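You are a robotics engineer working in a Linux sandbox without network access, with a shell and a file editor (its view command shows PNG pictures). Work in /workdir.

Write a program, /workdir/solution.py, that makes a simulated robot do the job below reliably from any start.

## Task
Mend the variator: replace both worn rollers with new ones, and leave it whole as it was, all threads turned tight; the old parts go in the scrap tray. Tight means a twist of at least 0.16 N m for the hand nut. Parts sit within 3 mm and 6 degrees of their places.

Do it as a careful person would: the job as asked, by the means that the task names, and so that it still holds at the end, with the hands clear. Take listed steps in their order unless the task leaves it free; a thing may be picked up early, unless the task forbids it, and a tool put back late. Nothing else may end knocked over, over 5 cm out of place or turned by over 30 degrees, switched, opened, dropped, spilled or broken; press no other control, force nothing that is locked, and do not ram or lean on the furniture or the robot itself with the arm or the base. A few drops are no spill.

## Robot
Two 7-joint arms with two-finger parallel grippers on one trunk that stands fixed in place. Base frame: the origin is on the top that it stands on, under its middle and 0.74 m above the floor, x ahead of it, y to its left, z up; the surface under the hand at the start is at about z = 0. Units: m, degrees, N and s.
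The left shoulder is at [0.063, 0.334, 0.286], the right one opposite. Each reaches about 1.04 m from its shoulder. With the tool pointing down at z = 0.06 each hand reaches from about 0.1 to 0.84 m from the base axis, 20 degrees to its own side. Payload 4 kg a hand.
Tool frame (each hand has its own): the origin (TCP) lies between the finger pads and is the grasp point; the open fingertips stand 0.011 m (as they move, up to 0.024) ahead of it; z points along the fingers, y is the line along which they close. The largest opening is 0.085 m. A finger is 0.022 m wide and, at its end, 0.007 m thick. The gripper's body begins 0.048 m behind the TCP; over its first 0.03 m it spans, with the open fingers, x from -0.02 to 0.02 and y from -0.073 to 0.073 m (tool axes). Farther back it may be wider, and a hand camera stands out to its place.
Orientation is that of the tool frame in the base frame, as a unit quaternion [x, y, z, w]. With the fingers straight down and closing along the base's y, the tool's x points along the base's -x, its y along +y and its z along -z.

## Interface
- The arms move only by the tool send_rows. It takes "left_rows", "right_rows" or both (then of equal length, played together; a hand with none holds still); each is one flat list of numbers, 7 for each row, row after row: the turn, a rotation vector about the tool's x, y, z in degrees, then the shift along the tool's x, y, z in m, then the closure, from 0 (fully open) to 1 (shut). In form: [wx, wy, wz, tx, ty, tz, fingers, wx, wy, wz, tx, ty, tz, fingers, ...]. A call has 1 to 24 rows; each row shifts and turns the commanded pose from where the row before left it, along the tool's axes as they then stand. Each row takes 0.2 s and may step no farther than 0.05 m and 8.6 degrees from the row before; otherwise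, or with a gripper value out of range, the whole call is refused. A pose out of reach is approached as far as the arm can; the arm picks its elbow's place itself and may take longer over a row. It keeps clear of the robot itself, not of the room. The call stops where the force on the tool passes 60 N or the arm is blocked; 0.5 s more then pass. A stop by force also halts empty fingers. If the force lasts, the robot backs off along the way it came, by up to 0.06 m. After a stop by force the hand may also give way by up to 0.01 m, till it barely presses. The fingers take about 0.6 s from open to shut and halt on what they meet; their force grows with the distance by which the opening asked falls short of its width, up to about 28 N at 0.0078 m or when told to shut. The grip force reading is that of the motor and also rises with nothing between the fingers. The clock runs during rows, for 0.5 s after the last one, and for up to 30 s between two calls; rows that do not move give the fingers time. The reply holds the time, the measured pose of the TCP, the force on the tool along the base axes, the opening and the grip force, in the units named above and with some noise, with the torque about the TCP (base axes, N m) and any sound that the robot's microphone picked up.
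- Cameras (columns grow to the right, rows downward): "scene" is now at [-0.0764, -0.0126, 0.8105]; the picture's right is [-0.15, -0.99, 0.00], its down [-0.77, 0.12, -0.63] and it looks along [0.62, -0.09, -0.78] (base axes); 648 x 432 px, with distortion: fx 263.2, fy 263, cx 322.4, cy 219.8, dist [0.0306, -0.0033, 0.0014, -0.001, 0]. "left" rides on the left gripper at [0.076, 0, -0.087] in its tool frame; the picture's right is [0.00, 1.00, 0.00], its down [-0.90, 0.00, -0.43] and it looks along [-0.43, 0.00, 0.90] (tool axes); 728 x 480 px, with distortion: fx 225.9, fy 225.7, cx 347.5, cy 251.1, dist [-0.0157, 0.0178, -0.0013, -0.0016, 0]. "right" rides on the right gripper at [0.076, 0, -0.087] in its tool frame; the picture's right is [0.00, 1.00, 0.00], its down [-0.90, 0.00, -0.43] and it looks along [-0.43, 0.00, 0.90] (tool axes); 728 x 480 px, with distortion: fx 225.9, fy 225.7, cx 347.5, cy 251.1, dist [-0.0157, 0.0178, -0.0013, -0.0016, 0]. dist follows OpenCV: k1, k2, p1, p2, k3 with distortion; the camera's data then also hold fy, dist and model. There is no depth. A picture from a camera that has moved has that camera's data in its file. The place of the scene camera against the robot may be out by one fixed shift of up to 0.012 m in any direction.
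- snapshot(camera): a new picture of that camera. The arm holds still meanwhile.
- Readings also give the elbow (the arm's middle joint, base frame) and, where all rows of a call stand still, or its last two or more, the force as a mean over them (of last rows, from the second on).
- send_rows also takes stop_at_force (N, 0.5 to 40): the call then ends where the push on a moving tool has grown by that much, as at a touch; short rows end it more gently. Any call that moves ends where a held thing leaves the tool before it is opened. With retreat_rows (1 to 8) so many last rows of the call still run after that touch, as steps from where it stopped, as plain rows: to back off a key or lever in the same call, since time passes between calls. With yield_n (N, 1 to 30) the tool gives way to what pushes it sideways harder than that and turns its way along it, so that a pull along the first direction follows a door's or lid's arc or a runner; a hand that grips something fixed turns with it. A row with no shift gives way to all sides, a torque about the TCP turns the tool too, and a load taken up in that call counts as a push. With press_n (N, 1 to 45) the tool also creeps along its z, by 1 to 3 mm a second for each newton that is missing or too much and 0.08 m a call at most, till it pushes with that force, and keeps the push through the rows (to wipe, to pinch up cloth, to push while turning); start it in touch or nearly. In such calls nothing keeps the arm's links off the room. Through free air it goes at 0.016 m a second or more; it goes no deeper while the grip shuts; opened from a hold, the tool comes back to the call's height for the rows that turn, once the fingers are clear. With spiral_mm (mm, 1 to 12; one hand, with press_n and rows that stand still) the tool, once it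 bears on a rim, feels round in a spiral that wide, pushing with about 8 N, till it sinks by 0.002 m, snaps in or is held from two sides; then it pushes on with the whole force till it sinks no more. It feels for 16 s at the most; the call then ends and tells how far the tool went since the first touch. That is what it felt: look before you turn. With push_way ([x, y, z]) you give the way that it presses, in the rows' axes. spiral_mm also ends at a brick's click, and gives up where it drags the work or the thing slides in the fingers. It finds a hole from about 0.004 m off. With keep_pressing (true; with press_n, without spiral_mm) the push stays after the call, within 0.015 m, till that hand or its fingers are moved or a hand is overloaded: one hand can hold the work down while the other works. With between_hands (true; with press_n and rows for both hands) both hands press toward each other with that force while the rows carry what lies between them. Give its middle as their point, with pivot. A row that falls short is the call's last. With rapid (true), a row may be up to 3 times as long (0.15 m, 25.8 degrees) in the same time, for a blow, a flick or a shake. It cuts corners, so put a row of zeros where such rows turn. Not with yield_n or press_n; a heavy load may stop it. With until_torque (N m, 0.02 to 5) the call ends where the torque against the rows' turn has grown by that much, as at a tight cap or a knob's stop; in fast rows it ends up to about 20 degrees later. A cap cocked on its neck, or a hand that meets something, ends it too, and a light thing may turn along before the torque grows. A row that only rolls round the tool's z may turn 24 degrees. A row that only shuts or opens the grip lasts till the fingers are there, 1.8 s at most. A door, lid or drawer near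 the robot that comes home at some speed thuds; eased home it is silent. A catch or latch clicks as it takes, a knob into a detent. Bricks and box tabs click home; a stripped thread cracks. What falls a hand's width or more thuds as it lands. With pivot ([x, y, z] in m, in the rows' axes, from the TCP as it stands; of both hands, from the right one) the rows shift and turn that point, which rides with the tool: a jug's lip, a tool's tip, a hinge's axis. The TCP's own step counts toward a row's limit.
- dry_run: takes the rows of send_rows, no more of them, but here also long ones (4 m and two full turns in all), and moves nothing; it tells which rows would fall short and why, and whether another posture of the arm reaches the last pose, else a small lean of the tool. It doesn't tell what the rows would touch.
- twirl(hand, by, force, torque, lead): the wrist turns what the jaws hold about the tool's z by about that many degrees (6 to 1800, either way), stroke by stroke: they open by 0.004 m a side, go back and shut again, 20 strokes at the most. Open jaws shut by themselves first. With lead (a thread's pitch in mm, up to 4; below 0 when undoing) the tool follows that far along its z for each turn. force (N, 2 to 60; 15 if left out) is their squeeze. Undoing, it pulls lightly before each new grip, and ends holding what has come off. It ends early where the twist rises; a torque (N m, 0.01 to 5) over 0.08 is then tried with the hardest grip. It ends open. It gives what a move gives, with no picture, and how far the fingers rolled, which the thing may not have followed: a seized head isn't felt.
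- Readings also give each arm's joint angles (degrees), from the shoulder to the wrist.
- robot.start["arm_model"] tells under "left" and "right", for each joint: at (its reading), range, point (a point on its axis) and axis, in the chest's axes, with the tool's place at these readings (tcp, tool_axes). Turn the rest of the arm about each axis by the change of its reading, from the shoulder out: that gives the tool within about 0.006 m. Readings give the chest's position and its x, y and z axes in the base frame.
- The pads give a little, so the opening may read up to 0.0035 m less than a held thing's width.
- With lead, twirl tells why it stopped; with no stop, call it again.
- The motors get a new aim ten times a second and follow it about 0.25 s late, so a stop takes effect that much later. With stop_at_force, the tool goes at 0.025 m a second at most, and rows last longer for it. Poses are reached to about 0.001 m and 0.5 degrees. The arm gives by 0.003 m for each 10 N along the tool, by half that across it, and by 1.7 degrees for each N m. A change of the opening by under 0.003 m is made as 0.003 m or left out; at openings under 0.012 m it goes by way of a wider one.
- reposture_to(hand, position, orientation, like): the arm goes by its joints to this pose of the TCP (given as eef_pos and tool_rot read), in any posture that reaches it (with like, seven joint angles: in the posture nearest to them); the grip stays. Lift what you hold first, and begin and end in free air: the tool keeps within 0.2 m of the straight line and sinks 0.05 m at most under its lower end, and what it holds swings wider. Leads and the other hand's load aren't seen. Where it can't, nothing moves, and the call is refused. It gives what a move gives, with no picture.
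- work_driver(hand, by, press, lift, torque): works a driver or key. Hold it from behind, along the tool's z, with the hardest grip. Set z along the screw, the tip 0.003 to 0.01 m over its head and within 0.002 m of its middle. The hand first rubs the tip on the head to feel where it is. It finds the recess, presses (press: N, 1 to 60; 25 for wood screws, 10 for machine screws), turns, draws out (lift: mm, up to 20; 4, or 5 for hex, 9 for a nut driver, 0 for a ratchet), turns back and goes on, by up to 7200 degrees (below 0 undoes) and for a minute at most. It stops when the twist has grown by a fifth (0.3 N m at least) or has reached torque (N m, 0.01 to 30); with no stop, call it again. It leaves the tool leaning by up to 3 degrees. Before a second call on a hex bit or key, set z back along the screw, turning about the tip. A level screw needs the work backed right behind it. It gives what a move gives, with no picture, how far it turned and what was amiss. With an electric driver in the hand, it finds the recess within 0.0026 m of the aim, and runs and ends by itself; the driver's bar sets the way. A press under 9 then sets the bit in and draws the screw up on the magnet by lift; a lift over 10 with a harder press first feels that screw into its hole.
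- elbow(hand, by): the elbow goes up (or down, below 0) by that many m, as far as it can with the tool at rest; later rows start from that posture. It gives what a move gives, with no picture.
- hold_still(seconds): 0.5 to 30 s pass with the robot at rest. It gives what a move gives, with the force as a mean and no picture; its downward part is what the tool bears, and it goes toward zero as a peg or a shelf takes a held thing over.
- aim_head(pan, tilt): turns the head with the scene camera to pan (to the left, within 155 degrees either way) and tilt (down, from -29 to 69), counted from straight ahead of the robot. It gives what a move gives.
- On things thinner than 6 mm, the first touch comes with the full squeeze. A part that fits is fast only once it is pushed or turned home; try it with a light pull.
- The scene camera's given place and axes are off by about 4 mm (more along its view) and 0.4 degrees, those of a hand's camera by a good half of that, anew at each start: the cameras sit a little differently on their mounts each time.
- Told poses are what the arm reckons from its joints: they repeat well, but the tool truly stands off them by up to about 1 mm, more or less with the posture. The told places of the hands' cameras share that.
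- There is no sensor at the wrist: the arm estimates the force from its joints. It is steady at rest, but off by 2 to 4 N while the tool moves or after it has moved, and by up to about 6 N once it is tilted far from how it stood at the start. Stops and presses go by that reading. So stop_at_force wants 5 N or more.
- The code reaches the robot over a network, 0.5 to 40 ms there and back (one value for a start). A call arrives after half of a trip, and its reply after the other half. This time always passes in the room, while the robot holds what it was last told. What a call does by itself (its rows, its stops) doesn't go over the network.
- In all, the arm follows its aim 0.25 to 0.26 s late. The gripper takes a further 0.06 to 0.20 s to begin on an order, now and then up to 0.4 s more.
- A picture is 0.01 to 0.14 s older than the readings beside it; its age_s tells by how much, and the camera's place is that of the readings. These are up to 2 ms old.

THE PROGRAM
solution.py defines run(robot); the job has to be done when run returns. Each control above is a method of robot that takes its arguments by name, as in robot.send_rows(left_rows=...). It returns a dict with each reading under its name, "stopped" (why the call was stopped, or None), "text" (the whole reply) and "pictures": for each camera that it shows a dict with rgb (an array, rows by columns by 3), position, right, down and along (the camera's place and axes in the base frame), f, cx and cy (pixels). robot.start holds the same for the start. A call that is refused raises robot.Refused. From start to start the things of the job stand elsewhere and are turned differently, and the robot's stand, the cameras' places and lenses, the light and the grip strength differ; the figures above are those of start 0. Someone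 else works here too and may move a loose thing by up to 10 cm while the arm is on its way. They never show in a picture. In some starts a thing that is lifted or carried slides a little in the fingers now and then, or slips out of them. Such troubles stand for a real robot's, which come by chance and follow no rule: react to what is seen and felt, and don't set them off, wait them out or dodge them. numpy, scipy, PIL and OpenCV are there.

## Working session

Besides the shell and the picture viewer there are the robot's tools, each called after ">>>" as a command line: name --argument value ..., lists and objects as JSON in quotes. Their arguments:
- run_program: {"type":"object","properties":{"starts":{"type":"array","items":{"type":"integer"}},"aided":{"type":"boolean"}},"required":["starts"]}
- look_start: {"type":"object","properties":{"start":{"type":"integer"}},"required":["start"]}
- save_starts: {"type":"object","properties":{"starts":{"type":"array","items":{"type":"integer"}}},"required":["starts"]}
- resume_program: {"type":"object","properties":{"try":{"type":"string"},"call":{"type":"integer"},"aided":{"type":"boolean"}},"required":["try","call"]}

Start 0 reads:
clock: 0.0
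left_eef_pos: [0.4595, -0.0182, 0.3635]
left_tool_rot: [0.0, 1.0, 0.0, 0.0]
left_ft_force: [0.0, 0.0, 0.0]
left_torque: [0.0, 0.0, 0.0]
left_finger_gap: 0.0851
left_grip_force: 0.1
left_joint angles: [36.3, 31.5, -9.6, 53.9, 5.0, 95.0, 135.9]
left_elbow: [0.24, 0.2052, 0.645]
right_eef_pos: [0.3452, -0.3035, 0.3662]
right_tool_rot: [0.0, 1.0, 0.0, 0.0]
right_ft_force: [0.0, 0.0, 0.0]
right_torque: [0.0, 0.0, 0.0]
right_finger_gap: 0.0851
right_grip_force: 0.0
right_joint angles: [106.7, -31.0, 62.9, 100.5, 27.4, 94.3, 134.6]
right_elbow: [0.129, -0.5311, 0.649]
chest position: [0.0001, -0.0, 0.2859]
chest axes: [[1.0, -0.0004, 0.0], [0.0004, 1.0, 0.0], [0.0, 0.0, 1.0]]
head pan, tilt: [-8.6, 50.8]
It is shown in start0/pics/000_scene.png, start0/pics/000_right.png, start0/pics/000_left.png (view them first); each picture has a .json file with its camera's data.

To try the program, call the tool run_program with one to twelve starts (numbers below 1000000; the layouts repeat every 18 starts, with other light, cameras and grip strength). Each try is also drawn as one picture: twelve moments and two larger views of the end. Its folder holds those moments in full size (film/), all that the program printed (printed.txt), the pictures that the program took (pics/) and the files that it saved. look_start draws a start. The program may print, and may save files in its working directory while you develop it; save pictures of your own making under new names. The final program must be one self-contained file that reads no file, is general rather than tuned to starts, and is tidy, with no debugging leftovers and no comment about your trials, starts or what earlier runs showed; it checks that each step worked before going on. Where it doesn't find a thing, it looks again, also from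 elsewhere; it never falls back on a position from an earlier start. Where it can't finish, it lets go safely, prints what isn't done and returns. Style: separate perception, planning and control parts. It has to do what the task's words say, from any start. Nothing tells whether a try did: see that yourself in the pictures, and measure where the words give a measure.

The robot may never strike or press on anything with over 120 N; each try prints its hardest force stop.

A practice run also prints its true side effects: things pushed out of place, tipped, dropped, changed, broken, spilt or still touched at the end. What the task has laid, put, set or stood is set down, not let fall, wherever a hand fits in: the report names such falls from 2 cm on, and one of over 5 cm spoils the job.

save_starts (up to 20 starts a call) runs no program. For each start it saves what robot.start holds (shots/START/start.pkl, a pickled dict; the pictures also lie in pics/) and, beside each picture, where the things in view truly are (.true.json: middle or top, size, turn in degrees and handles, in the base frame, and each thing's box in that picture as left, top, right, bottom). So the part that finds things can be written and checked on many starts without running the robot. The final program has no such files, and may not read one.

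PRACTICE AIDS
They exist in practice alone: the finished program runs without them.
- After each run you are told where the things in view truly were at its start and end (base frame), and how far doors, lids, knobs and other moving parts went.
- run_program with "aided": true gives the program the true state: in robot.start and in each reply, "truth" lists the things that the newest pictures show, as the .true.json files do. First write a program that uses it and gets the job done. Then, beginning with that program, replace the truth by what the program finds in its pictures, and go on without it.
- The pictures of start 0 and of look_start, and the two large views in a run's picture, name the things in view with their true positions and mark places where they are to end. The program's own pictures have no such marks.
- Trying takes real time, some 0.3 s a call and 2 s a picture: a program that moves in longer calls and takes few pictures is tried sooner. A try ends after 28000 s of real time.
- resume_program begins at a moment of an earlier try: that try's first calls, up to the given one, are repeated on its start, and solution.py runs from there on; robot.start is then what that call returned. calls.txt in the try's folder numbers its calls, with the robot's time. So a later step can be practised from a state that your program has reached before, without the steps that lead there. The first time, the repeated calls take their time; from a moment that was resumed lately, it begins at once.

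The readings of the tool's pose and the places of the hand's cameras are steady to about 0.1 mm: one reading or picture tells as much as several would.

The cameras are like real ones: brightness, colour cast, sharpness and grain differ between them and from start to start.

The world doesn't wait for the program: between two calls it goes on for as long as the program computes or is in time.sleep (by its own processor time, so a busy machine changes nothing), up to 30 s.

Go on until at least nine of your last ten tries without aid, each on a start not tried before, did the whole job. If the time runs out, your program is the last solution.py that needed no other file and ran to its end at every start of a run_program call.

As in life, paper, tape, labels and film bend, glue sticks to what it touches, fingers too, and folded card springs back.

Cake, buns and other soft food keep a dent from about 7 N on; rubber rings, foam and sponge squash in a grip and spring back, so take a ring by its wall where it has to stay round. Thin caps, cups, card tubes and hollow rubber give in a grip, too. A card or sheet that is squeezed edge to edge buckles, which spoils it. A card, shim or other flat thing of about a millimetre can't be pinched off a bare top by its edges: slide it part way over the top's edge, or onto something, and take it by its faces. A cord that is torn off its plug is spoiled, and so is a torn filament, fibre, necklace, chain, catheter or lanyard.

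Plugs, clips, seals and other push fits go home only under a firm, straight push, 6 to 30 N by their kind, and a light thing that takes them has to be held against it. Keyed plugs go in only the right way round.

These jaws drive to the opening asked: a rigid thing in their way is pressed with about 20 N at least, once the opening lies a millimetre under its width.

```bash
cd /workdir; ls -laR . | head -50; cat start0/pics/*.json; nproc; free -g; python3 --version
```

```text
.:
total 16
drwxr-xr-x  4 agent agent 4096 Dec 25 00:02 .
drwxr-xr-x 22 root  root  4096 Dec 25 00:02 ..
drwxr-xr-x  2 agent agent 4096 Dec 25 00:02 pics
drwxr-xr-x  3 agent agent 4096 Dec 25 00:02 start0

./pics:
total 8
drwxr-xr-x 2 agent agent 4096 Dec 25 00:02 .
drwxr-xr-x 4 agent agent 4096 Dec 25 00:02 ..

./start0:
total 12
drwxr-xr-x 3 agent agent 4096 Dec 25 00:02 .
drwxr-xr-x 4 agent agent 4096 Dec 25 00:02 ..
drwxr-xr-x 2 agent agent 4096 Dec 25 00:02 pics

./start0/pics:
total 1364
drwxr-xr-x 2 agent agent   4096 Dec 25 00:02 .
drwxr-xr-x 3 agent agent   4096 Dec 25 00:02 ..
-rw-r--r-- 1 agent agent    277 Jan  1  1970 000_left.json
-rw-r--r-- 1 agent agent 487659 Jan  1  1970 000_left.png
-rw-r--r-- 1 agent agent    278 Jan  1  1970 000_right.json
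-rw-r--r-- 1 agent agent 480791 Jan  1  1970 000_right.png
-rw-r--r-- 1 agent agent    278 Jan  1  1970 000_scene.json
-rw-r--r-- 1 agent agent 401269 Jan  1  1970 000_scene.png
{"position": [0.3838, -0.0177, 0.4509], "right": [-0.0008, 1.0, -0.0004], "down": [0.9031, 0.001, 0.4294], "along": [0.4294, -0.0001, -0.9031], "f": 225.9, "cx": 347.5, "cy": 251.1, "fy": 225.7, "dist": [-0.0157, 0.0178, -0.0013, -0.0016, 0], "model": "radial", "age_s": 0.039}{"position": [0.2685, -0.3021, 0.4535], "right": [-0.0003, 1.0, -0.0009], "down": [0.9032, 0.0007, 0.4292], "along": [0.4292, -0.0006, -0.9032], "f": 225.9, "cx": 347.5, "cy": 251.1, "fy": 225.7, "dist": [-0.0157, 0.0178, -0.0013, -0.0016, 0], "model": "radial", "age_s": 0.024}{"position": [-0.0764, -0.0126, 0.8105], "right": [-0.1496, -0.9887, 0.0], "down": [-0.7665, 0.116, -0.6317], "along": [0.6246, -0.0945, -0.7752], "f": 263.2, "cx": 322.4, "cy": 219.8, "fy": 263.0, "dist": [0.0306, -0.0033, 0.0014, -0.001, 0], "model": "radial", "age_s": 0.022}2
               total        used        free      shared  buff/cache   available
Mem:               3           0           3           0           0           3
Swap:              0           0           0
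Python 3.13.15
```

View /workdir/start0/pics/000_scene.png

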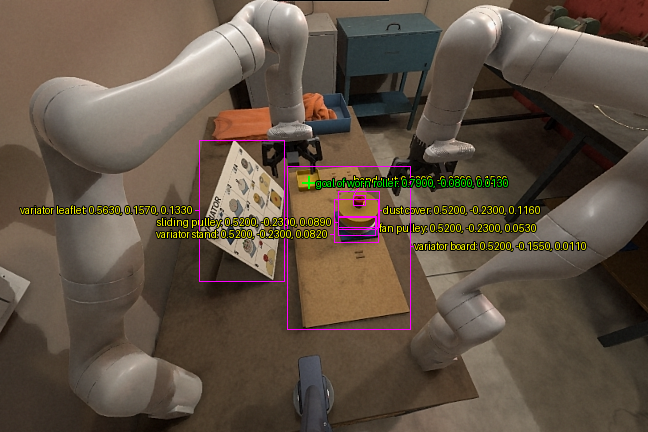

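View /workdir/start0/pics/000_right.png

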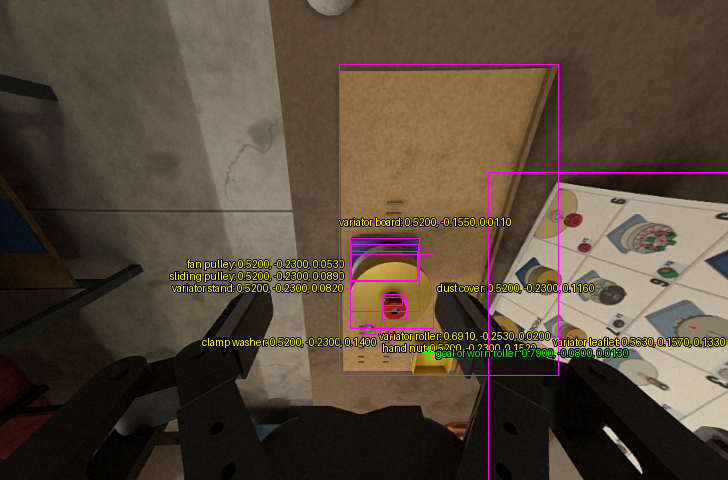

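View /workdir/start0/pics/000_left.png

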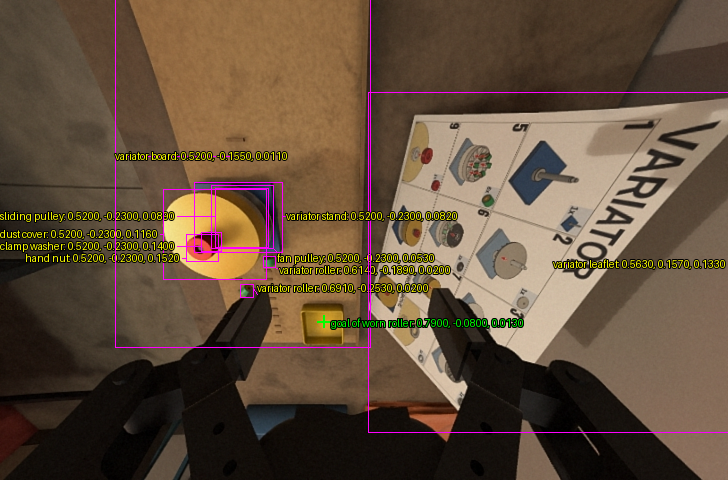

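>>> save_starts --starts '[0,1,2,3,4,5,6,7,8,9,10,11,12,13,14,15,16,17]'

```text
shots/0: start.pkl, pics/000_scene.true.json, pics/000_right.true.json, pics/000_left.true.json
shots/1: start.pkl, pics/000_scene.true.json, pics/000_right.true.json, pics/000_left.true.json
shots/2: start.pkl, pics/000_scene.true.json, pics/000_right.true.json, pics/000_left.true.json
shots/3: start.pkl, pics/000_scene.true.json, pics/000_right.true.json, pics/000_left.true.json
shots/4: start.pkl, pics/000_scene.true.json, pics/000_right.true.json, pics/000_left.true.json
shots/5: start.pkl, pics/000_scene.true.json, pics/000_right.true.json, pics/000_left.true.json
shots/6: start.pkl, pics/000_scene.true.json, pics/000_right.true.json, pics/000_left.true.json
shots/7: start.pkl, pics/000_scene.true.json, pics/000_right.true.json, pics/000_left.true.json
shots/8: start.pkl, pics/000_scene.true.json, pics/000_right.true.json, pics/000_left.true.json
shots/9: start.pkl, pics/000_scene.true.json, pics/000_right.true.json, pics/000_left.true.json
shots/10: start.pkl, pics/000_scene.true.json, pics/000_right.true.json, pics/000_left.true.json
shots/11: start.pkl, pics/000_scene.true.json, pics/000_right.true.json, pics/000_left.true.json
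shots/12: start.pkl, pics/000_scene.true.json, pics/000_right.true.json, pics/000_left.true.json
shots/13: start.pkl, pics/000_scene.true.json, pics/000_right.true.json, pics/000_left.true.json
shots/14: start.pkl, pics/000_scene.true.json, pics/000_right.true.json, pics/000_left.true.json
shots/15: start.pkl, pics/000_scene.true.json, pics/000_right.true.json, pics/000_left.true.json
shots/16: start.pkl, pics/000_scene.true.json, pics/000_right.true.json, pics/000_left.true.json
shots/17: start.pkl, pics/000_scene.true.json, pics/000_right.true.json, pics/000_left.true.json
```

```bash
cd /workdir; ls shots/0/pics; python3 -c "
import json,pickle,pprint
for c in ['scene','left','right']:
    pprint.pprint(json.load(open(f'shots/0/pics/000_{c}.true.json')),width=200)
s=pickle.load(open('shots/0/start.pkl','rb'))
for k,v in s.items():
    if k=='pictures':
        for c,p in v.items(): print(c,{a:(b if a!='rgb' else b.shape) for a,b in p.items()})
    else: print(k,repr(v))
"
```

```text
000_left.json
000_left.png
000_left.true.json
000_right.json
000_right.png
000_right.true.json
000_scene.json
000_scene.png
000_scene.true.json
{'things': [{'box': [338, 217, 375, 235], 'centre': [0.52, -0.23, 0.053], 'foot_top_z': [0.039, 0.066], 'name': 'fan pulley', 'size': [0.14, 0.14, 0.027], 'tilt': 0, 'yaw': 0.0},
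            {'box': [338, 216, 376, 229], 'centre': [0.52, -0.23, 0.089], 'foot_top_z': [0.066, 0.112], 'name': 'sliding pulley', 'size': [0.14, 0.14, 0.046], 'tilt': 0, 'yaw': 0.0},
            {'centre': [0.691, -0.253, 0.02], 'foot_top_z': [0.007, 0.034], 'name': 'variator roller', 'size': [0.023, 0.018, 0.023], 'tilt': 11, 'yaw': 44.0},
            {'centre': [0.614, -0.189, 0.02], 'foot_top_z': [0.007, 0.034], 'name': 'variator roller', 'size': [0.023, 0.018, 0.023], 'tilt': 11, 'yaw': -89.0},
            {'box': [338, 191, 379, 227], 'centre': [0.52, -0.23, 0.116], 'foot_top_z': [0.096, 0.137], 'name': 'dust cover', 'size': [0.145, 0.145, 0.04], 'tilt': 0, 'yaw': 0.0},
            {'centre': [0.52, -0.23, 0.14], 'foot_top_z': [0.137, 0.143], 'name': 'clamp washer', 'size': [0.034, 0.034, 0.006], 'tilt': 0, 'yaw': 0.0},
            {'box': [353, 195, 365, 205], 'centre': [0.52, -0.23, 0.152], 'foot_top_z': [0.143, 0.161], 'name': 'hand nut', 'size': [0.036, 0.036, 0.018], 'tilt': 0, 'yaw': 0.0},
            {'name': 'scrap', 'size': [0.104, 0.094], 'top': [0.79, -0.08, 0.013], 'yaw': 0.0},
            {'box': [199, 140, 284, 281], 'centre': [0.563, 0.157, 0.133], 'foot_top_z': [0.0, 0.265], 'name': 'variator leaflet', 'size': [0.42, 0.193, 0.265], 'tilt': 0, 'yaw': -9.0},
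            {'box': [287, 166, 410, 329], 'centre': [0.52, -0.155, 0.011], 'foot_top_z': [0.0, 0.021], 'name': 'variator board', 'size': [0.7, 0.33, 0.021], 'tilt': 0, 'yaw': 0.0},
            {'box': [334, 199, 378, 242], 'centre': [0.52, -0.23, 0.082], 'foot_top_z': [0.009, 0.155], 'name': 'variator stand', 'size': [0.14, 0.14, 0.146], 'tilt': 0, 'yaw': 0.0}],
 'time_s': 0.0}
{'things': [{'box': [211, 185, 273, 248], 'centre': [0.52, -0.23, 0.053], 'foot_top_z': [0.039, 0.066], 'name': 'fan pulley', 'size': [0.14, 0.14, 0.027], 'tilt': 0, 'yaw': 0.0},
            {'box': [215, 188, 268, 247], 'centre': [0.52, -0.23, 0.089], 'foot_top_z': [0.066, 0.112], 'name': 'sliding pulley', 'size': [0.14, 0.14, 0.046], 'tilt': 0, 'yaw': 0.0},
            {'box': [240, 284, 253, 297], 'centre': [0.691, -0.253, 0.02], 'foot_top_z': [0.007, 0.034], 'name': 'variator roller', 'size': [0.023, 0.018, 0.023], 'tilt': 11, 'yaw': 44.0},
            {'box': [263, 256, 275, 267], 'centre': [0.614, -0.189, 0.02], 'foot_top_z': [0.007, 0.034], 'name': 'variator roller', 'size': [0.023, 0.018, 0.023], 'tilt': 11, 'yaw': -89.0},
            {'box': [163, 189, 266, 279], 'centre': [0.52, -0.23, 0.116], 'foot_top_z': [0.096, 0.137], 'name': 'dust cover', 'size': [0.145, 0.145, 0.04], 'tilt': 0, 'yaw': 0.0},
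            {'box': [201, 232, 221, 251], 'centre': [0.52, -0.23, 0.14], 'foot_top_z': [0.137, 0.143], 'name': 'clamp washer', 'size': [0.034, 0.034, 0.006], 'tilt': 0, 'yaw': 0.0},
            {'box': [186, 234, 218, 261], 'centre': [0.52, -0.23, 0.152], 'foot_top_z': [0.143, 0.161], 'name': 'hand nut', 'size': [0.036, 0.036, 0.018], 'tilt': 0, 'yaw': 0.0},
            {'name': 'scrap', 'size': [0.104, 0.094], 'top': [0.79, -0.08, 0.013], 'yaw': 0.0},
            {'box': [368, 92, 774, 432], 'centre': [0.563, 0.157, 0.133], 'foot_top_z': [0.0, 0.265], 'name': 'variator leaflet', 'size': [0.42, 0.193, 0.265], 'tilt': 0, 'yaw': -9.0},
            {'box': [115, -38, 370, 347], 'centre': [0.52, -0.155, 0.011], 'foot_top_z': [0.0, 0.021], 'name': 'variator board', 'size': [0.7, 0.33, 0.021], 'tilt': 0, 'yaw': 0.0},
            {'box': [194, 182, 282, 252], 'centre': [0.52, -0.23, 0.082], 'foot_top_z': [0.009, 0.155], 'name': 'variator stand', 'size': [0.14, 0.14, 0.146], 'tilt': 0, 'yaw': 0.0}],
 'time_s': 0.0}
{'things': [{'box': [351, 244, 418, 280], 'centre': [0.52, -0.23, 0.053], 'foot_top_z': [0.039, 0.066], 'name': 'fan pulley', 'size': [0.14, 0.14, 0.027], 'tilt': 0, 'yaw': 0.0},
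            {'box': [351, 251, 417, 281], 'centre': [0.52, -0.23, 0.089], 'foot_top_z': [0.066, 0.112], 'name': 'sliding pulley', 'size': [0.14, 0.14, 0.046], 'tilt': 0, 'yaw': 0.0},
            {'box': [364, 324, 375, 334], 'centre': [0.691, -0.253, 0.02], 'foot_top_z': [0.007, 0.034], 'name': 'variator roller', 'size': [0.023, 0.018, 0.023], 'tilt': 11, 'yaw': 44.0},
            {'centre': [0.614, -0.189, 0.02], 'foot_top_z': [0.007, 0.034], 'name': 'variator roller', 'size': [0.023, 0.018, 0.023], 'tilt': 11, 'yaw': -89.0},
            {'box': [350, 254, 433, 328], 'centre': [0.52, -0.23, 0.116], 'foot_top_z': [0.096, 0.137], 'name': 'dust cover', 'size': [0.145, 0.145, 0.04], 'tilt': 0, 'yaw': 0.0},
            {'box': [383, 294, 402, 305], 'centre': [0.52, -0.23, 0.14], 'foot_top_z': [0.137, 0.143], 'name': 'clamp washer', 'size': [0.034, 0.034, 0.006], 'tilt': 0, 'yaw': 0.0},
            {'box': [382, 297, 406, 319], 'centre': [0.52, -0.23, 0.152], 'foot_top_z': [0.143, 0.161], 'name': 'hand nut', 'size': [0.036, 0.036, 0.018], 'tilt': 0, 'yaw': 0.0},
            {'name': 'scrap', 'size': [0.104, 0.094], 'top': [0.79, -0.08, 0.013], 'yaw': 0.0},
            {'box': [488, 172, 854, 510], 'centre': [0.563, 0.157, 0.133], 'foot_top_z': [0.0, 0.265], 'name': 'variator leaflet', 'size': [0.42, 0.193, 0.265], 'tilt': 0, 'yaw': -9.0},
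            {'box': [339, 64, 558, 375], 'centre': [0.52, -0.155, 0.011], 'foot_top_z': [0.0, 0.021], 'name': 'variator board', 'size': [0.7, 0.33, 0.021], 'tilt': 0, 'yaw': 0.0},
            {'box': [350, 238, 419, 311], 'centre': [0.52, -0.23, 0.082], 'foot_top_z': [0.009, 0.155], 'name': 'variator stand', 'size': [0.14, 0.14, 0.146], 'tilt': 0, 'yaw': 0.0}],
 'time_s': 0.0}
stopped None
text 'clock: 0.0\nleft_eef_pos: [0.4595, -0.0182, 0.3635]\nleft_tool_rot: [0.0, 1.0, 0.0, 0.0]\nleft_ft_force: [0.0, 0.0, 0.0]\nleft_torque: [0.0, 0.0, 0.0]\nleft_finger_gap: 0.0851\nleft_grip_force: 0.1\nleft_joint angles: [36.3, 31.5, -9.6, 53.9, 5.0, 95.0, 135.9]\nleft_elbow: [0.24, 0.2052, 0.645]\nright_eef_pos: [0.3452, -0.3035, 0.3662]\nright_tool_rot: [0.0, 1.0, 0.0, 0.0]\nright_ft_force: [0.0, 0.0, 0.0]\nright_torque: [0.0, 0.0, 0.0]\nright_finger_gap: 0.0851\nright_grip_force: 0.0\nright_joint angles: [106.7, -31.0, 62.9, 100.5, 27.4, 94.3, 134.6]\nright_elbow: [0.129, -0.5311, 0.649]\nchest position: [0.0001, -0.0, 0.2859]\nchest axes: [[1.0, -0.0004, 0.0], [0.0004, 1.0, 0.0], [0.0, 0.0, 1.0]]\nhead pan, tilt: [-8.6, 50.8]'
clock 0.0
left_eef_pos [0.4595, -0.0182, 0.3635]
left_tool_rot [0.0, 1.0, 0.0, 0.0]
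left_ft_force [0.0, 0.0, 0.0]
left_torque [0.0, 0.0, 0.0]
left_finger_gap 0.0851
left_grip_force 0.1
left_joint angles [36.3, 31.5, -9.6, 53.9, 5.0, 95.0, 135.9]
left_elbow [0.24, 0.2052, 0.645]
right_eef_pos [0.3452, -0.3035, 0.3662]
right_tool_rot [0.0, 1.0, 0.0, 0.0]
right_ft_force [0.0, 0.0, 0.0]
right_torque [0.0, 0.0, 0.0]
right_finger_gap 0.0851
right_grip_force 0.0
right_joint angles [106.7, -31.0, 62.9, 100.5, 27.4, 94.3, 134.6]
right_elbow [0.129, -0.5311, 0.649]
chest position [0.0001, -0.0, 0.2859]
chest axes [[1.0, -0.0004, 0.0], [0.0004, 1.0, 0.0], [0.0, 0.0, 1.0]]
head pan, tilt [-8.6, 50.8]
scene {'position': array([-0.0764, -0.0126,  0.8105]), 'right': array([-0.1496, -0.9887,  0.    ]), 'down': array([-0.7665,  0.116 , -0.6317]), 'along': array([ 0.6246, -0.0945, -0.7752]), 'f': 263.2, 'cx': 322.4, 'cy': 219.8, 'fy': 263.0, 'dist': array([ 0.0306, -0.0033,  0.0014, -0.001 ,  0.    ]), 'model': 'radial', 'age_s': 0.022, 'rgb': (432, 648, 3)}
right {'position': array([ 0.2685, -0.3021,  0.4535]), 'right': array([-3.e-04,  1.e+00, -9.e-04]), 'down': array([9.032e-01, 7.000e-04, 4.292e-01]), 'along': array([ 4.292e-01, -6.000e-04, -9.032e-01]), 'f': 225.9, 'cx': 347.5, 'cy': 251.1, 'fy': 225.7, 'dist': array([-0.0157,  0.0178, -0.0013, -0.0016,  0.    ]), 'model': 'radial', 'age_s': 0.024, 'rgb': (480, 728, 3)}
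left {'position': array([ 0.3838, -0.0177,  0.4509]), 'right': array([-8.e-04,  1.e+00, -4.e-04]), 'down': array([0.9031, 0.001 , 0.4294]), 'along': array([ 4.294e-01, -1.000e-04, -9.031e-01]), 'f': 225.9, 'cx': 347.5, 'cy': 251.1, 'fy': 225.7, 'dist': array([-0.0157,  0.0178, -0.0013, -0.0016,  0.    ]), 'model': 'radial', 'age_s': 0.039, 'rgb': (480, 728, 3)}
arm_model {'left': {'at': [36.33, 31.48, -9.65, 53.91, 5.04, 94.96, 135.85], 'range': [[-175.0, 175.0], [-126.0, 126.0], [-175.0, 175.0], [2.0, 145.0], [-175.0, 175.0], [-117.0, 117.0], [-175.0, 175.0]], 'point': [[0.06, 0.33, -0.1283], [0.0632, 0.3343, 0.0], [0.1555, 0.2744, 0.1795], [0.2395, 0.2048, 0.3594], [0.3841, 0.0557, 0.378], [0.4597, -0.018, 0.3871], [0.4595, -0.0181, 0.2197]], 'axis': [[0.0, 0.0, -1.0], [0.5924, 0.8057, 0.0], [0.4207, -0.3093, 0.8528], [0.6992, 0.7096, -0.0875], [0.715, -0.6938, 0.0863], [0.6964, 0.7176, 0.0], [-0.0002, 0.0002, -1.0]], 'slides': [False, False, False, False, False, False, False], 'tcp': [0.4595, -0.018, 0.0776], 'tool_axes': [[-1.0, -0.0002, 0.0002], [-0.0002, 1.0, 0.0002], [-0.0002, 0.0002, -1.0]]}, 'right': {'at': [106.74, -31.02, 62.91, 100.47, 27.41, 94.31, 134.64], 'range': [[-175.0, 175.0], [-126.0, 126.0], [-175.0, 175.0], [2.0, 145.0], [-175.0, 175.0], [-117.0, 117.0], [-175.0, 175.0]], 'point': [[0.06, -0.33, -0.1283], [0.0651, -0.3285, 0.0], [0.1025, -0.4304, 0.1803], [0.1295, -0.5305, 0.3635], [0.2714, -0.3788, 0.3821], [0.3455, -0.3035, 0.39], [0.3454, -0.3034, 0.2226]], 'axis': [[0.0, 0.0, 1.0], [-0.9576, -0.2881, 0.0], [-0.1485, 0.4935, -0.857], [-0.6559, 0.5994, 0.4589], [-0.7008, -0.7094, -0.075], [-0.7114, 0.7028, -0.0002], [0.0, 0.0003, 1.0]], 'slides': [False, False, False, False, False, False, False], 'tcp': [0.3454, -0.3035, 0.0805], 'tool_axes': [[-1.0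, 0.0002, 0.0], [0.0002, 1.0, -0.0003], [0.0, -0.0003, -1.0]]}}
```

```bash
cd /workdir; python3 -c "
import json,pickle,pprint
for i in range(18):
    t=json.load(open(f'shots/{i}/pics/000_scene.true.json'))['things']
    s=pickle.load(open(f'shots/{i}/start.pkl','rb'))
    print(i, s['left_eef_pos'], s['right_eef_pos'], s['chest position'], s['head pan, tilt'], s['pictures']['left']['f'], s['pictures']['left']['rgb'].shape)
    for x in t:
        print('   ',x['name'],x.get('centre',x.get('top')),x['size'],x.get('yaw'),x.get('tilt'))
" | head -250
python3 -c "
import pickle,cv2,numpy as np
for c in ['scene','left','right']:
  ims=[pickle.load(open(f'/workdir/shots/{i}/start.pkl','rb'))['pictures'][c]['rgb'] for i in range(18)]
  ims=[cv2.resize(i,(648,432)) for i in ims]
  for k in range(2):
    m=np.vstack([np.hstack(ims[k*9+r*3:k*9+r*3+3]) for r in range(3)])
    cv2.imwrite(f'/workdir/m_{c}{k}.png',m[:,:,::-1])
"
```

```text
0 [0.4595, -0.0182, 0.3635] [0.3452, -0.3035, 0.3662] [0.0001, -0.0, 0.2859] [-8.6, 50.8] 225.9 (480, 728, 3)
    fan pulley [0.52, -0.23, 0.053] [0.14, 0.14, 0.027] 0.0 0
    sliding pulley [0.52, -0.23, 0.089] [0.14, 0.14, 0.046] 0.0 0
    variator roller [0.691, -0.253, 0.02] [0.023, 0.018, 0.023] 44.0 11
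    variator roller [0.614, -0.189, 0.02] [0.023, 0.018, 0.023] -89.0 11
    dust cover [0.52, -0.23, 0.116] [0.145, 0.145, 0.04] 0.0 0
    clamp washer [0.52, -0.23, 0.14] [0.034, 0.034, 0.006] 0.0 0
    hand nut [0.52, -0.23, 0.152] [0.036, 0.036, 0.018] 0.0 0
    scrap [0.79, -0.08, 0.013] [0.104, 0.094] 0.0 None
    variator leaflet [0.563, 0.157, 0.133] [0.42, 0.193, 0.265] -9.0 0
    variator board [0.52, -0.155, 0.011] [0.7, 0.33, 0.021] 0.0 0
    variator stand [0.52, -0.23, 0.082] [0.14, 0.14, 0.146] 0.0 0
1 [0.4571, 0.048, 0.3729] [0.4373, -0.4529, 0.3847] [0.0001, -0.0001, 0.2858] [-35.2, 53.9] 225.9 (480, 728, 3)
    fan pulley [0.52, -0.23, 0.053] [0.14, 0.14, 0.027] 0.0 0
    sliding pulley [0.52, -0.23, 0.089] [0.14, 0.14, 0.046] 0.0 0
    variator roller [0.444, -0.349, 0.009] [0.023, 0.018, 0.023] -33.0 90
    variator roller [0.698, -0.306, 0.021] [0.023, 0.018, 0.023] -115.0 0
    dust cover [0.52, -0.23, 0.116] [0.145, 0.145, 0.04] 0.0 0
    clamp washer [0.52, -0.23, 0.14] [0.034, 0.034, 0.006] 0.0 0
    hand nut [0.52, -0.23, 0.152] [0.036, 0.036, 0.018] 0.0 0
    scrap [0.79, -0.08, 0.013] [0.104, 0.094] 0.0 None
    variator leaflet [0.607, 0.155, 0.133] [0.42, 0.193, 0.265] 1.0 0
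    variator board [0.52, -0.155, 0.011] [0.7, 0.33, 0.021] 0.0 0
    variator stand [0.52, -0.23, 0.082] [0.14, 0.14, 0.146] 0.0 0
2 [0.4558, 0.0615, 0.3641] [0.2852, -0.2453, 0.4266] [0.0, -0.0001, 0.2858] [-18.0, 48.6] 225.9 (480, 728, 3)
    fan pulley [0.52, -0.23, 0.053] [0.14, 0.14, 0.027] 0.0 0
    sliding pulley [0.52, -0.23, 0.089] [0.14, 0.14, 0.046] 0.0 0
    variator roller [0.641, -0.149, 0.02] [0.023, 0.018, 0.023] 126.0 11
    variator roller [0.625, -0.19, 0.02] [0.023, 0.018, 0.023] 85.0 11
    dust cover [0.52, -0.23, 0.116] [0.145, 0.145, 0.04] 0.0 0
    clamp washer [0.52, -0.23, 0.14] [0.034, 0.034, 0.006] 0.0 0
    hand nut [0.52, -0.23, 0.152] [0.036, 0.036, 0.018] 0.0 0
    scrap [0.79, -0.08, 0.013] [0.104, 0.094] 0.0 None
    variator leaflet [0.49, 0.144, 0.133] [0.42, 0.193, 0.265] -5.0 0
    variator board [0.52, -0.155, 0.011] [0.7, 0.33, 0.021] 0.0 0
3 [0.3759, 0.0175, 0.4479] [0.4107, -0.4736, 0.4036] [-0.0, -0.0, 0.2858] [-8.1, 48.1] 225.9 (480, 728, 3)
    fan pulley [0.52, -0.23, 0.053] [0.14, 0.14, 0.027] 0.0 0
    sliding pulley [0.52, -0.23, 0.089] [0.14, 0.14, 0.046] 0.0 0
    variator roller [0.64, -0.148, 0.02] [0.023, 0.018, 0.023] -132.0 11
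    variator roller [0.696, -0.313, 0.02] [0.023, 0.018, 0.023] -41.0 11
    dust cover [0.52, -0.23, 0.116] [0.145, 0.145, 0.04] 0.0 0
    clamp washer [0.52, -0.23, 0.14] [0.034, 0.034, 0.006] 0.0 0
    hand nut [0.52, -0.23, 0.152] [0.036, 0.036, 0.018] 0.0 0
    scrap [0.79, -0.08, 0.013] [0.104, 0.094] 0.0 None
    variator leaflet [0.581, 0.148, 0.133] [0.42, 0.193, 0.265] -3.0 0
4 [0.4564, 0.0569, 0.419] [0.3394, -0.3106, 0.3565] [0.0001, 0.0, 0.2857] [-21.1, 48.5] 225.9 (480, 728, 3)
    fan pulley [0.52, -0.23, 0.053] [0.14, 0.14, 0.027] 0.0 0
    sliding pulley [0.52, -0.23, 0.089] [0.14, 0.14, 0.046] 0.0 0
    variator roller [0.652, -0.221, 0.02] [0.023, 0.018, 0.023] -120.0 11
    variator roller [0.698, -0.235, 0.02] [0.023, 0.018, 0.023] -57.0 11
    dust cover [0.52, -0.23, 0.116] [0.145, 0.145, 0.04] 0.0 0
    clamp washer [0.52, -0.23, 0.14] [0.034, 0.034, 0.006] 0.0 0
    hand nut [0.52, -0.23, 0.152] [0.036, 0.036, 0.018] 0.0 0
    scrap [0.79, -0.08, 0.013] [0.104, 0.094] 0.0 None
    variator leaflet [0.511, 0.148, 0.133] [0.42, 0.193, 0.265] 7.0 0
    variator stand [0.52, -0.23, 0.082] [0.14, 0.14, 0.146] 0.0 0
    variator board [0.52, -0.155, 0.011] [0.7, 0.33, 0.021] 0.0 0
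5 [0.3741, 0.3349, 0.3487] [0.4531, -0.3996, 0.3481] [0.0001, 0.0, 0.2858] [-10.7, 50.2] 225.9 (480, 728, 3)
    fan pulley [0.47, -0.23, 0.053] [0.14, 0.14, 0.027] 0.0 0
    sliding pulley [0.47, -0.23, 0.089] [0.14, 0.14, 0.046] 0.0 0
    variator roller [0.586, -0.158, 0.02] [0.023, 0.018, 0.023] -70.0 11
    variator roller [0.665, -0.305, 0.02] [0.023, 0.018, 0.023] 44.0 11
    dust cover [0.47, -0.23, 0.116] [0.145, 0.145, 0.04] 0.0 0
    clamp washer [0.47, -0.23, 0.14] [0.034, 0.034, 0.006] 0.0 0
    hand nut [0.47, -0.23, 0.152] [0.036, 0.036, 0.018] 0.0 0
    scrap [0.74, -0.08, 0.013] [0.104, 0.094] 0.0 None
    variator stand [0.47, -0.23, 0.082] [0.14, 0.14, 0.146] 0.0 0
    variator leaflet [0.538, 0.154, 0.133] [0.42, 0.193, 0.265] -1.0 0
    variator board [0.47, -0.155, 0.011] [0.7, 0.33, 0.021] 0.0 0
6 [0.3759, -0.0064, 0.4469] [0.2874, -0.242, 0.4364] [-0.0, -0.0001, 0.2859] [-19.5, 48.5] 225.9 (480, 728, 3)
    fan pulley [0.52, -0.23, 0.053] [0.14, 0.14, 0.027] 0.0 0
    sliding pulley [0.52, -0.23, 0.089] [0.14, 0.14, 0.046] 0.0 0
    variator roller [0.723, -0.16, 0.02] [0.023, 0.018, 0.023] 95.0 11
    variator roller [0.47, -0.353, 0.009] [0.023, 0.018, 0.023] -178.0 90
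    dust cover [0.52, -0.23, 0.116] [0.145, 0.145, 0.04] 0.0 0
    clamp washer [0.52, -0.23, 0.14] [0.034, 0.034, 0.006] 0.0 0
    hand nut [0.52, -0.23, 0.152] [0.036, 0.036, 0.018] 0.0 0
    scrap [0.79, -0.08, 0.013] [0.104, 0.094] 0.0 None
    variator leaflet [0.579, 0.161, 0.133] [0.42, 0.193, 0.265] -11.0 0
7 [0.3755, 0.0184, 0.4474] [0.4633, -0.5367, 0.3471] [0.0002, -0.0, 0.2859] [-17.2, 48.6] 225.9 (480, 728, 3)
    fan pulley [0.52, -0.23, 0.053] [0.14, 0.14, 0.027] 0.0 0
    sliding pulley [0.52, -0.23, 0.089] [0.14, 0.14, 0.046] 0.0 0
    variator roller [0.711, -0.262, 0.021] [0.023, 0.018, 0.023] 166.0 1
    variator roller [0.73, -0.227, 0.02] [0.023, 0.018, 0.023] 165.0 11
    dust cover [0.52, -0.23, 0.116] [0.145, 0.145, 0.04] 0.0 0
    clamp washer [0.52, -0.23, 0.14] [0.034, 0.034, 0.006] 0.0 0
    hand nut [0.52, -0.23, 0.152] [0.036, 0.036, 0.018] 0.0 0
    scrap [0.79, -0.08, 0.013] [0.104, 0.094] 0.0 None
    variator leaflet [0.492, 0.154, 0.133] [0.42, 0.193, 0.265] -2.0 0
    variator stand [0.52, -0.23, 0.082] [0.14, 0.14, 0.146] 0.0 0
8 [0.4596, -0.016, 0.4114] [0.4435, -0.4018, 0.3691] [-0.0001, 0.0001, 0.286] [-8.0, 47.9] 225.9 (480, 728, 3)
    fan pulley [0.52, -0.23, 0.053] [0.14, 0.14, 0.027] 0.0 0
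    sliding pulley [0.52, -0.23, 0.089] [0.14, 0.14, 0.046] 0.0 0
    variator roller [0.708, -0.286, 0.02] [0.023, 0.018, 0.023] -68.0 11
    variator roller [0.726, -0.155, 0.02] [0.023, 0.018, 0.023] 61.0 11
    dust cover [0.52, -0.23, 0.116] [0.145, 0.145, 0.04] 0.0 0
    clamp washer [0.52, -0.23, 0.14] [0.034, 0.034, 0.006] 0.0 0
    hand nut [0.52, -0.23, 0.152] [0.036, 0.036, 0.018] 0.0 0
    scrap [0.79, -0.08, 0.013] [0.104, 0.094] 0.0 None
    variator leaflet [0.564, 0.125, 0.133] [0.42, 0.193, 0.265] -1.0 0
    variator stand [0.52, -0.23, 0.082] [0.14, 0.14, 0.146] 0.0 0
    variator board [0.52, -0.155, 0.011] [0.7, 0.33, 0.021] 0.0 0
9 [0.3759, -0.0134, 0.4471] [0.3449, -0.3044, 0.41] [-0.0, -0.0002, 0.2859] [-9.3, 48.1] 225.9 (480, 728, 3)
    fan pulley [0.52, -0.23, 0.053] [0.14, 0.14, 0.027] 0.0 0
    sliding pulley [0.52, -0.23, 0.089] [0.14, 0.14, 0.046] 0.0 0
    variator roller [0.719, -0.249, 0.02] [0.023, 0.018, 0.023] 180.0 11
    variator roller [0.714, -0.302, 0.02] [0.023, 0.018, 0.023] 110.0 11
    dust cover [0.52, -0.23, 0.116] [0.145, 0.145, 0.04] 0.0 0
    clamp washer [0.52, -0.23, 0.14] [0.034, 0.034, 0.006] 0.0 0
    hand nut [0.52, -0.23, 0.152] [0.036, 0.036, 0.018] 0.0 0
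    scrap [0.79, -0.08, 0.013] [0.104, 0.094] 0.0 None
    variator stand [0.52, -0.23, 0.082] [0.14, 0.14, 0.146] 0.0 0
    variator leaflet [0.576, 0.137, 0.133] [0.42, 0.193, 0.265] 4.0 0
10 [0.4596, -0.0068, 0.3821] [0.3275, -0.3223, 0.4377] [-0.0001, 0.0001, 0.2859] [-15.5, 47.8] 225.9 (480, 728, 3)
    fan pulley [0.52, -0.23, 0.053] [0.14, 0.14, 0.027] 0.0 0
    sliding pulley [0.52, -0.23, 0.089] [0.14, 0.14, 0.046] 0.0 0
    variator roller [0.623, -0.229, 0.02] [0.023, 0.018, 0.023] -160.0 11
    variator roller [0.685, -0.175, 0.02] [0.023, 0.018, 0.023] -143.0 11
    dust cover [0.52, -0.23, 0.116] [0.145, 0.145, 0.04] 0.0 0
    clamp washer [0.52, -0.23, 0.14] [0.034, 0.034, 0.006] 0.0 0
    hand nut [0.52, -0.23, 0.152] [0.036, 0.036, 0.018] 0.0 0
    scrap [0.79, -0.08, 0.013] [0.104, 0.094] 0.0 None
    variator leaflet [0.514, 0.163, 0.133] [0.42, 0.193, 0.265] 12.0 0
    variator board [0.52, -0.155, 0.011] [0.7, 0.33, 0.021] 0.0 0
    variator stand [0.52, -0.23, 0.082] [0.14, 0.14, 0.146] 0.0 0
11 [0.4571, 0.0503, 0.3706] [0.388, -0.3802, 0.3383] [0.0, -0.0001, 0.2857] [-13.3, 47.9] 225.9 (480, 728, 3)
    fan pulley [0.52, -0.23, 0.053] [0.14, 0.14, 0.027] 0.0 0
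    sliding pulley [0.52, -0.23, 0.089] [0.14, 0.14, 0.046] 0.0 0
    variator roller [0.633, -0.354, 0.009] [0.023, 0.018, 0.023] 0.0 90
    variator roller [0.726, -0.316, 0.02] [0.023, 0.018, 0.023] 42.0 10
    dust cover [0.52, -0.23, 0.116] [0.145, 0.145, 0.04] 0.0 0
    clamp washer [0.52, -0.23, 0.14] [0.034, 0.034, 0.006] 0.0 0
    hand nut [0.52, -0.23, 0.152] [0.036, 0.036, 0.018] 0.0 0
    scrap [0.79, -0.08, 0.013] [0.104, 0.094] 0.0 None
    variator leaflet [0.518, 0.148, 0.133] [0.42, 0.193, 0.265] 0.0 0
    variator stand [0.52, -0.23, 0.082] [0.14, 0.14, 0.146] 0.0 0
    variator board [0.52, -0.155, 0.011] [0.7, 0.33, 0.021] 0.0 0
12 [0.4569, 0.0518, 0.3823] [0.3455, -0.3031, 0.3519] [-0.0003, -0.0, 0.2858] [5.5, 40.1] 225.9 (480, 728, 3)
    fan pulley [0.52, -0.23, 0.053] [0.14, 0.14, 0.027] 0.0 0
    sliding pulley [0.52, -0.23, 0.089] [0.14, 0.14, 0.046] 0.0 0
    variator roller [0.676, -0.138, 0.021] [0.023, 0.018, 0.023] -62.0 90
    variator roller [0.631, -0.346, 0.009] [0.023, 0.018, 0.023] -169.0 90
    dust cover [0.52, -0.23, 0.116] [0.145, 0.145, 0.04] 0.0 0
    clamp washer [0.52, -0.23, 0.14] [0.034, 0.034, 0.006] 0.0 0
    hand nut [0.52, -0.23, 0.152] [0.036, 0.036, 0.018] 0.0 0
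    scrap [0.79, -0.08, 0.013] [0.104, 0.094] 0.0 None
    variator leaflet [0.586, 0.151, 0.133] [0.42, 0.193, 0.265] 2.0 0
    variator stand [0.52, -0.23, 0.082] [0.14, 0.14, 0.146] 0.0 0
    variator board [0.52, -0.155, 0.011] [0.7, 0.33, 0.021] 0.0 0
13 [0.3739, 0.3354, 0.3902] [0.3872, -0.4554, 0.4432] [-0.0001, -0.0001, 0.2859] [-20.7, 49.1] 225.9 (480, 728, 3)
    fan pulley [0.47, -0.23, 0.053] [0.14, 0.14, 0.027] 0.0 0
    sliding pulley [0.47, -0.23, 0.089] [0.14, 0.14, 0.046] 0.0 0
    variator roller [0.595, -0.308, 0.02] [0.023, 0.018, 0.023] -159.0 11
    variator roller [0.358, -0.154, 0.02] [0.023, 0.018, 0.023] 132.0 11
    dust cover [0.47, -0.23, 0.116] [0.145, 0.145, 0.04] 0.0 0
    clamp washer [0.47, -0.23, 0.14] [0.034, 0.034, 0.006] 0.0 0
    hand nut [0.47, -0.23, 0.152] [0.036, 0.036, 0.018] 0.0 0
    scrap [0.74, -0.08, 0.013] [0.104, 0.094] 0.0 None
    variator leaflet [0.487, 0.147, 0.133] [0.42, 0.193, 0.265] 4.0 0
14 [0.3765, -0.0086, 0.4421] [0.4255, -0.4338, 0.3551] [-0.0001, -0.0, 0.2857] [-20.0, 39.0] 225.9 (480, 728, 3)
    fan pulley [0.52, -0.23, 0.053] [0.14, 0.14, 0.027] 0.0 0
    sliding pulley [0.52, -0.23, 0.089] [0.14, 0.14, 0.046] 0.0 0
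    variator roller [0.709, -0.26, 0.02] [0.023, 0.018, 0.023] 4.0 20
    variator roller [0.721, -0.16, 0.02] [0.023, 0.018, 0.023] -106.0 11
    dust cover [0.52, -0.23, 0.116] [0.145, 0.145, 0.04] 0.0 0
    clamp washer [0.52, -0.23, 0.14] [0.034, 0.034, 0.006] 0.0 0
    hand nut [0.52, -0.23, 0.152] [0.036, 0.036, 0.018] 0.0 0
    scrap [0.79, -0.08, 0.013] [0.104, 0.094] 0.0 None
    variator stand [0.52, -0.23, 0.082] [0.14, 0.14, 0.146] 0.0 0
    variator leaflet [0.544, 0.139, 0.133] [0.42, 0.193, 0.265] 1.0 0
15 [0.4571, 0.0552, 0.4021] [0.4386, -0.4835, 0.3875] [0.0001, 0.0001, 0.2859] [-28.2, 41.6] 225.9 (480, 728, 3)
    fan pulley [0.52, -0.23, 0.053] [0.14, 0.14, 0.027] 0.0 0
    sliding pulley [0.52, -0.23, 0.089] [0.14, 0.14, 0.046] 0.0 0
    variator roller [0.721, -0.29, 0.02] [0.023, 0.018, 0.023] -97.0 11
    variator roller [0.718, -0.226, 0.02] [0.023, 0.018, 0.023] -180.0 11
    dust cover [0.52, -0.23, 0.116] [0.145, 0.145, 0.04] 0.0 0
    clamp washer [0.52, -0.23, 0.14] [0.034, 0.034, 0.006] 0.0 0
    hand nut [0.52, -0.23, 0.152] [0.036, 0.036, 0.018] 0.0 0
    scrap [0.79, -0.08, 0.013] [0.104, 0.094] 0.0 None
    variator leaflet [0.516, 0.131, 0.133] [0.42, 0.193, 0.265] 0.0 0
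16 [0.4586, 0.0328, 0.3965] [0.3673, -0.4008, 0.4223] [0.0001, -0.0, 0.2859] [-11.6, 48.3] 225.9 (480, 728, 3)
    fan pulley [0.52, -0.23, 0.053] [0.14, 0.14, 0.027] 0.0 0
    sliding pulley [0.52, -0.23, 0.089] [0.14, 0.14, 0.046] 0.0 0
    variator roller [0.65, -0.139, 0.02] [0.023, 0.018, 0.023] -60.0 11
    variator roller [0.671, -0.236, 0.02] [0.023, 0.018, 0.023] -92.0 11
    dust cover [0.52, -0.23, 0.116] [0.145, 0.145, 0.04] 0.0 0
    clamp washer [0.52, -0.23, 0.14] [0.034, 0.034, 0.006] 0.0 0
    hand nut [0.52, -0.23, 0.152] [0.036, 0.036, 0.018] 0.0 0
    scrap [0.79, -0.08, 0.013] [0.104, 0.094] 0.0 None
    variator leaflet [0.589, 0.163, 0.133] [0.42, 0.193, 0.265] 10.0 0
    variator board [0.52, -0.155, 0.011] [0.7, 0.33, 0.021] 0.0 0
17 [0.5436, 0.0145, 0.3442] [0.4222, -0.3975, 0.3409] [-0.0002, 0.0001, 0.2857] [6.5, 37.2] 225.9 (480, 728, 3)
    fan pulley [0.52, -0.23, 0.053] [0.14, 0.14, 0.027] 0.0 0
    sliding pulley [0.52, -0.23, 0.089] [0.14, 0.14, 0.046] 0.0 0
    variator roller [0.679, -0.307, 0.02] [0.023, 0.018, 0.023] -95.0 11
    variator roller [0.704, -0.23, 0.02] [0.023, 0.018, 0.023] -99.0 11
    dust cover [0.52, -0.23, 0.116] [0.145, 0.145, 0.04] 0.0 0
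    clamp washer [0.52, -0.23, 0.14] [0.034, 0.034, 0.006] 0.0 0
    hand nut [0.52, -0.23, 0.152] [0.036, 0.036, 0.018] 0.0 0
    scrap [0.79, -0.08, 0.013] [0.104, 0.094] 0.0 None
    variator leaflet [0.497, 0.158, 0.133] [0.42, 0.193, 0.265] 10.0 0
    variator stand [0.52, -0.23, 0.082] [0.14, 0.14, 0.146] 0.0 0
    variator board [0.52, -0.155, 0.011] [0.7, 0.33, 0.021] 0.0 0
    scrap tray [0.79, -0.08, 0.024] [0.11, 0.1, 0.03] 0.0 0
```

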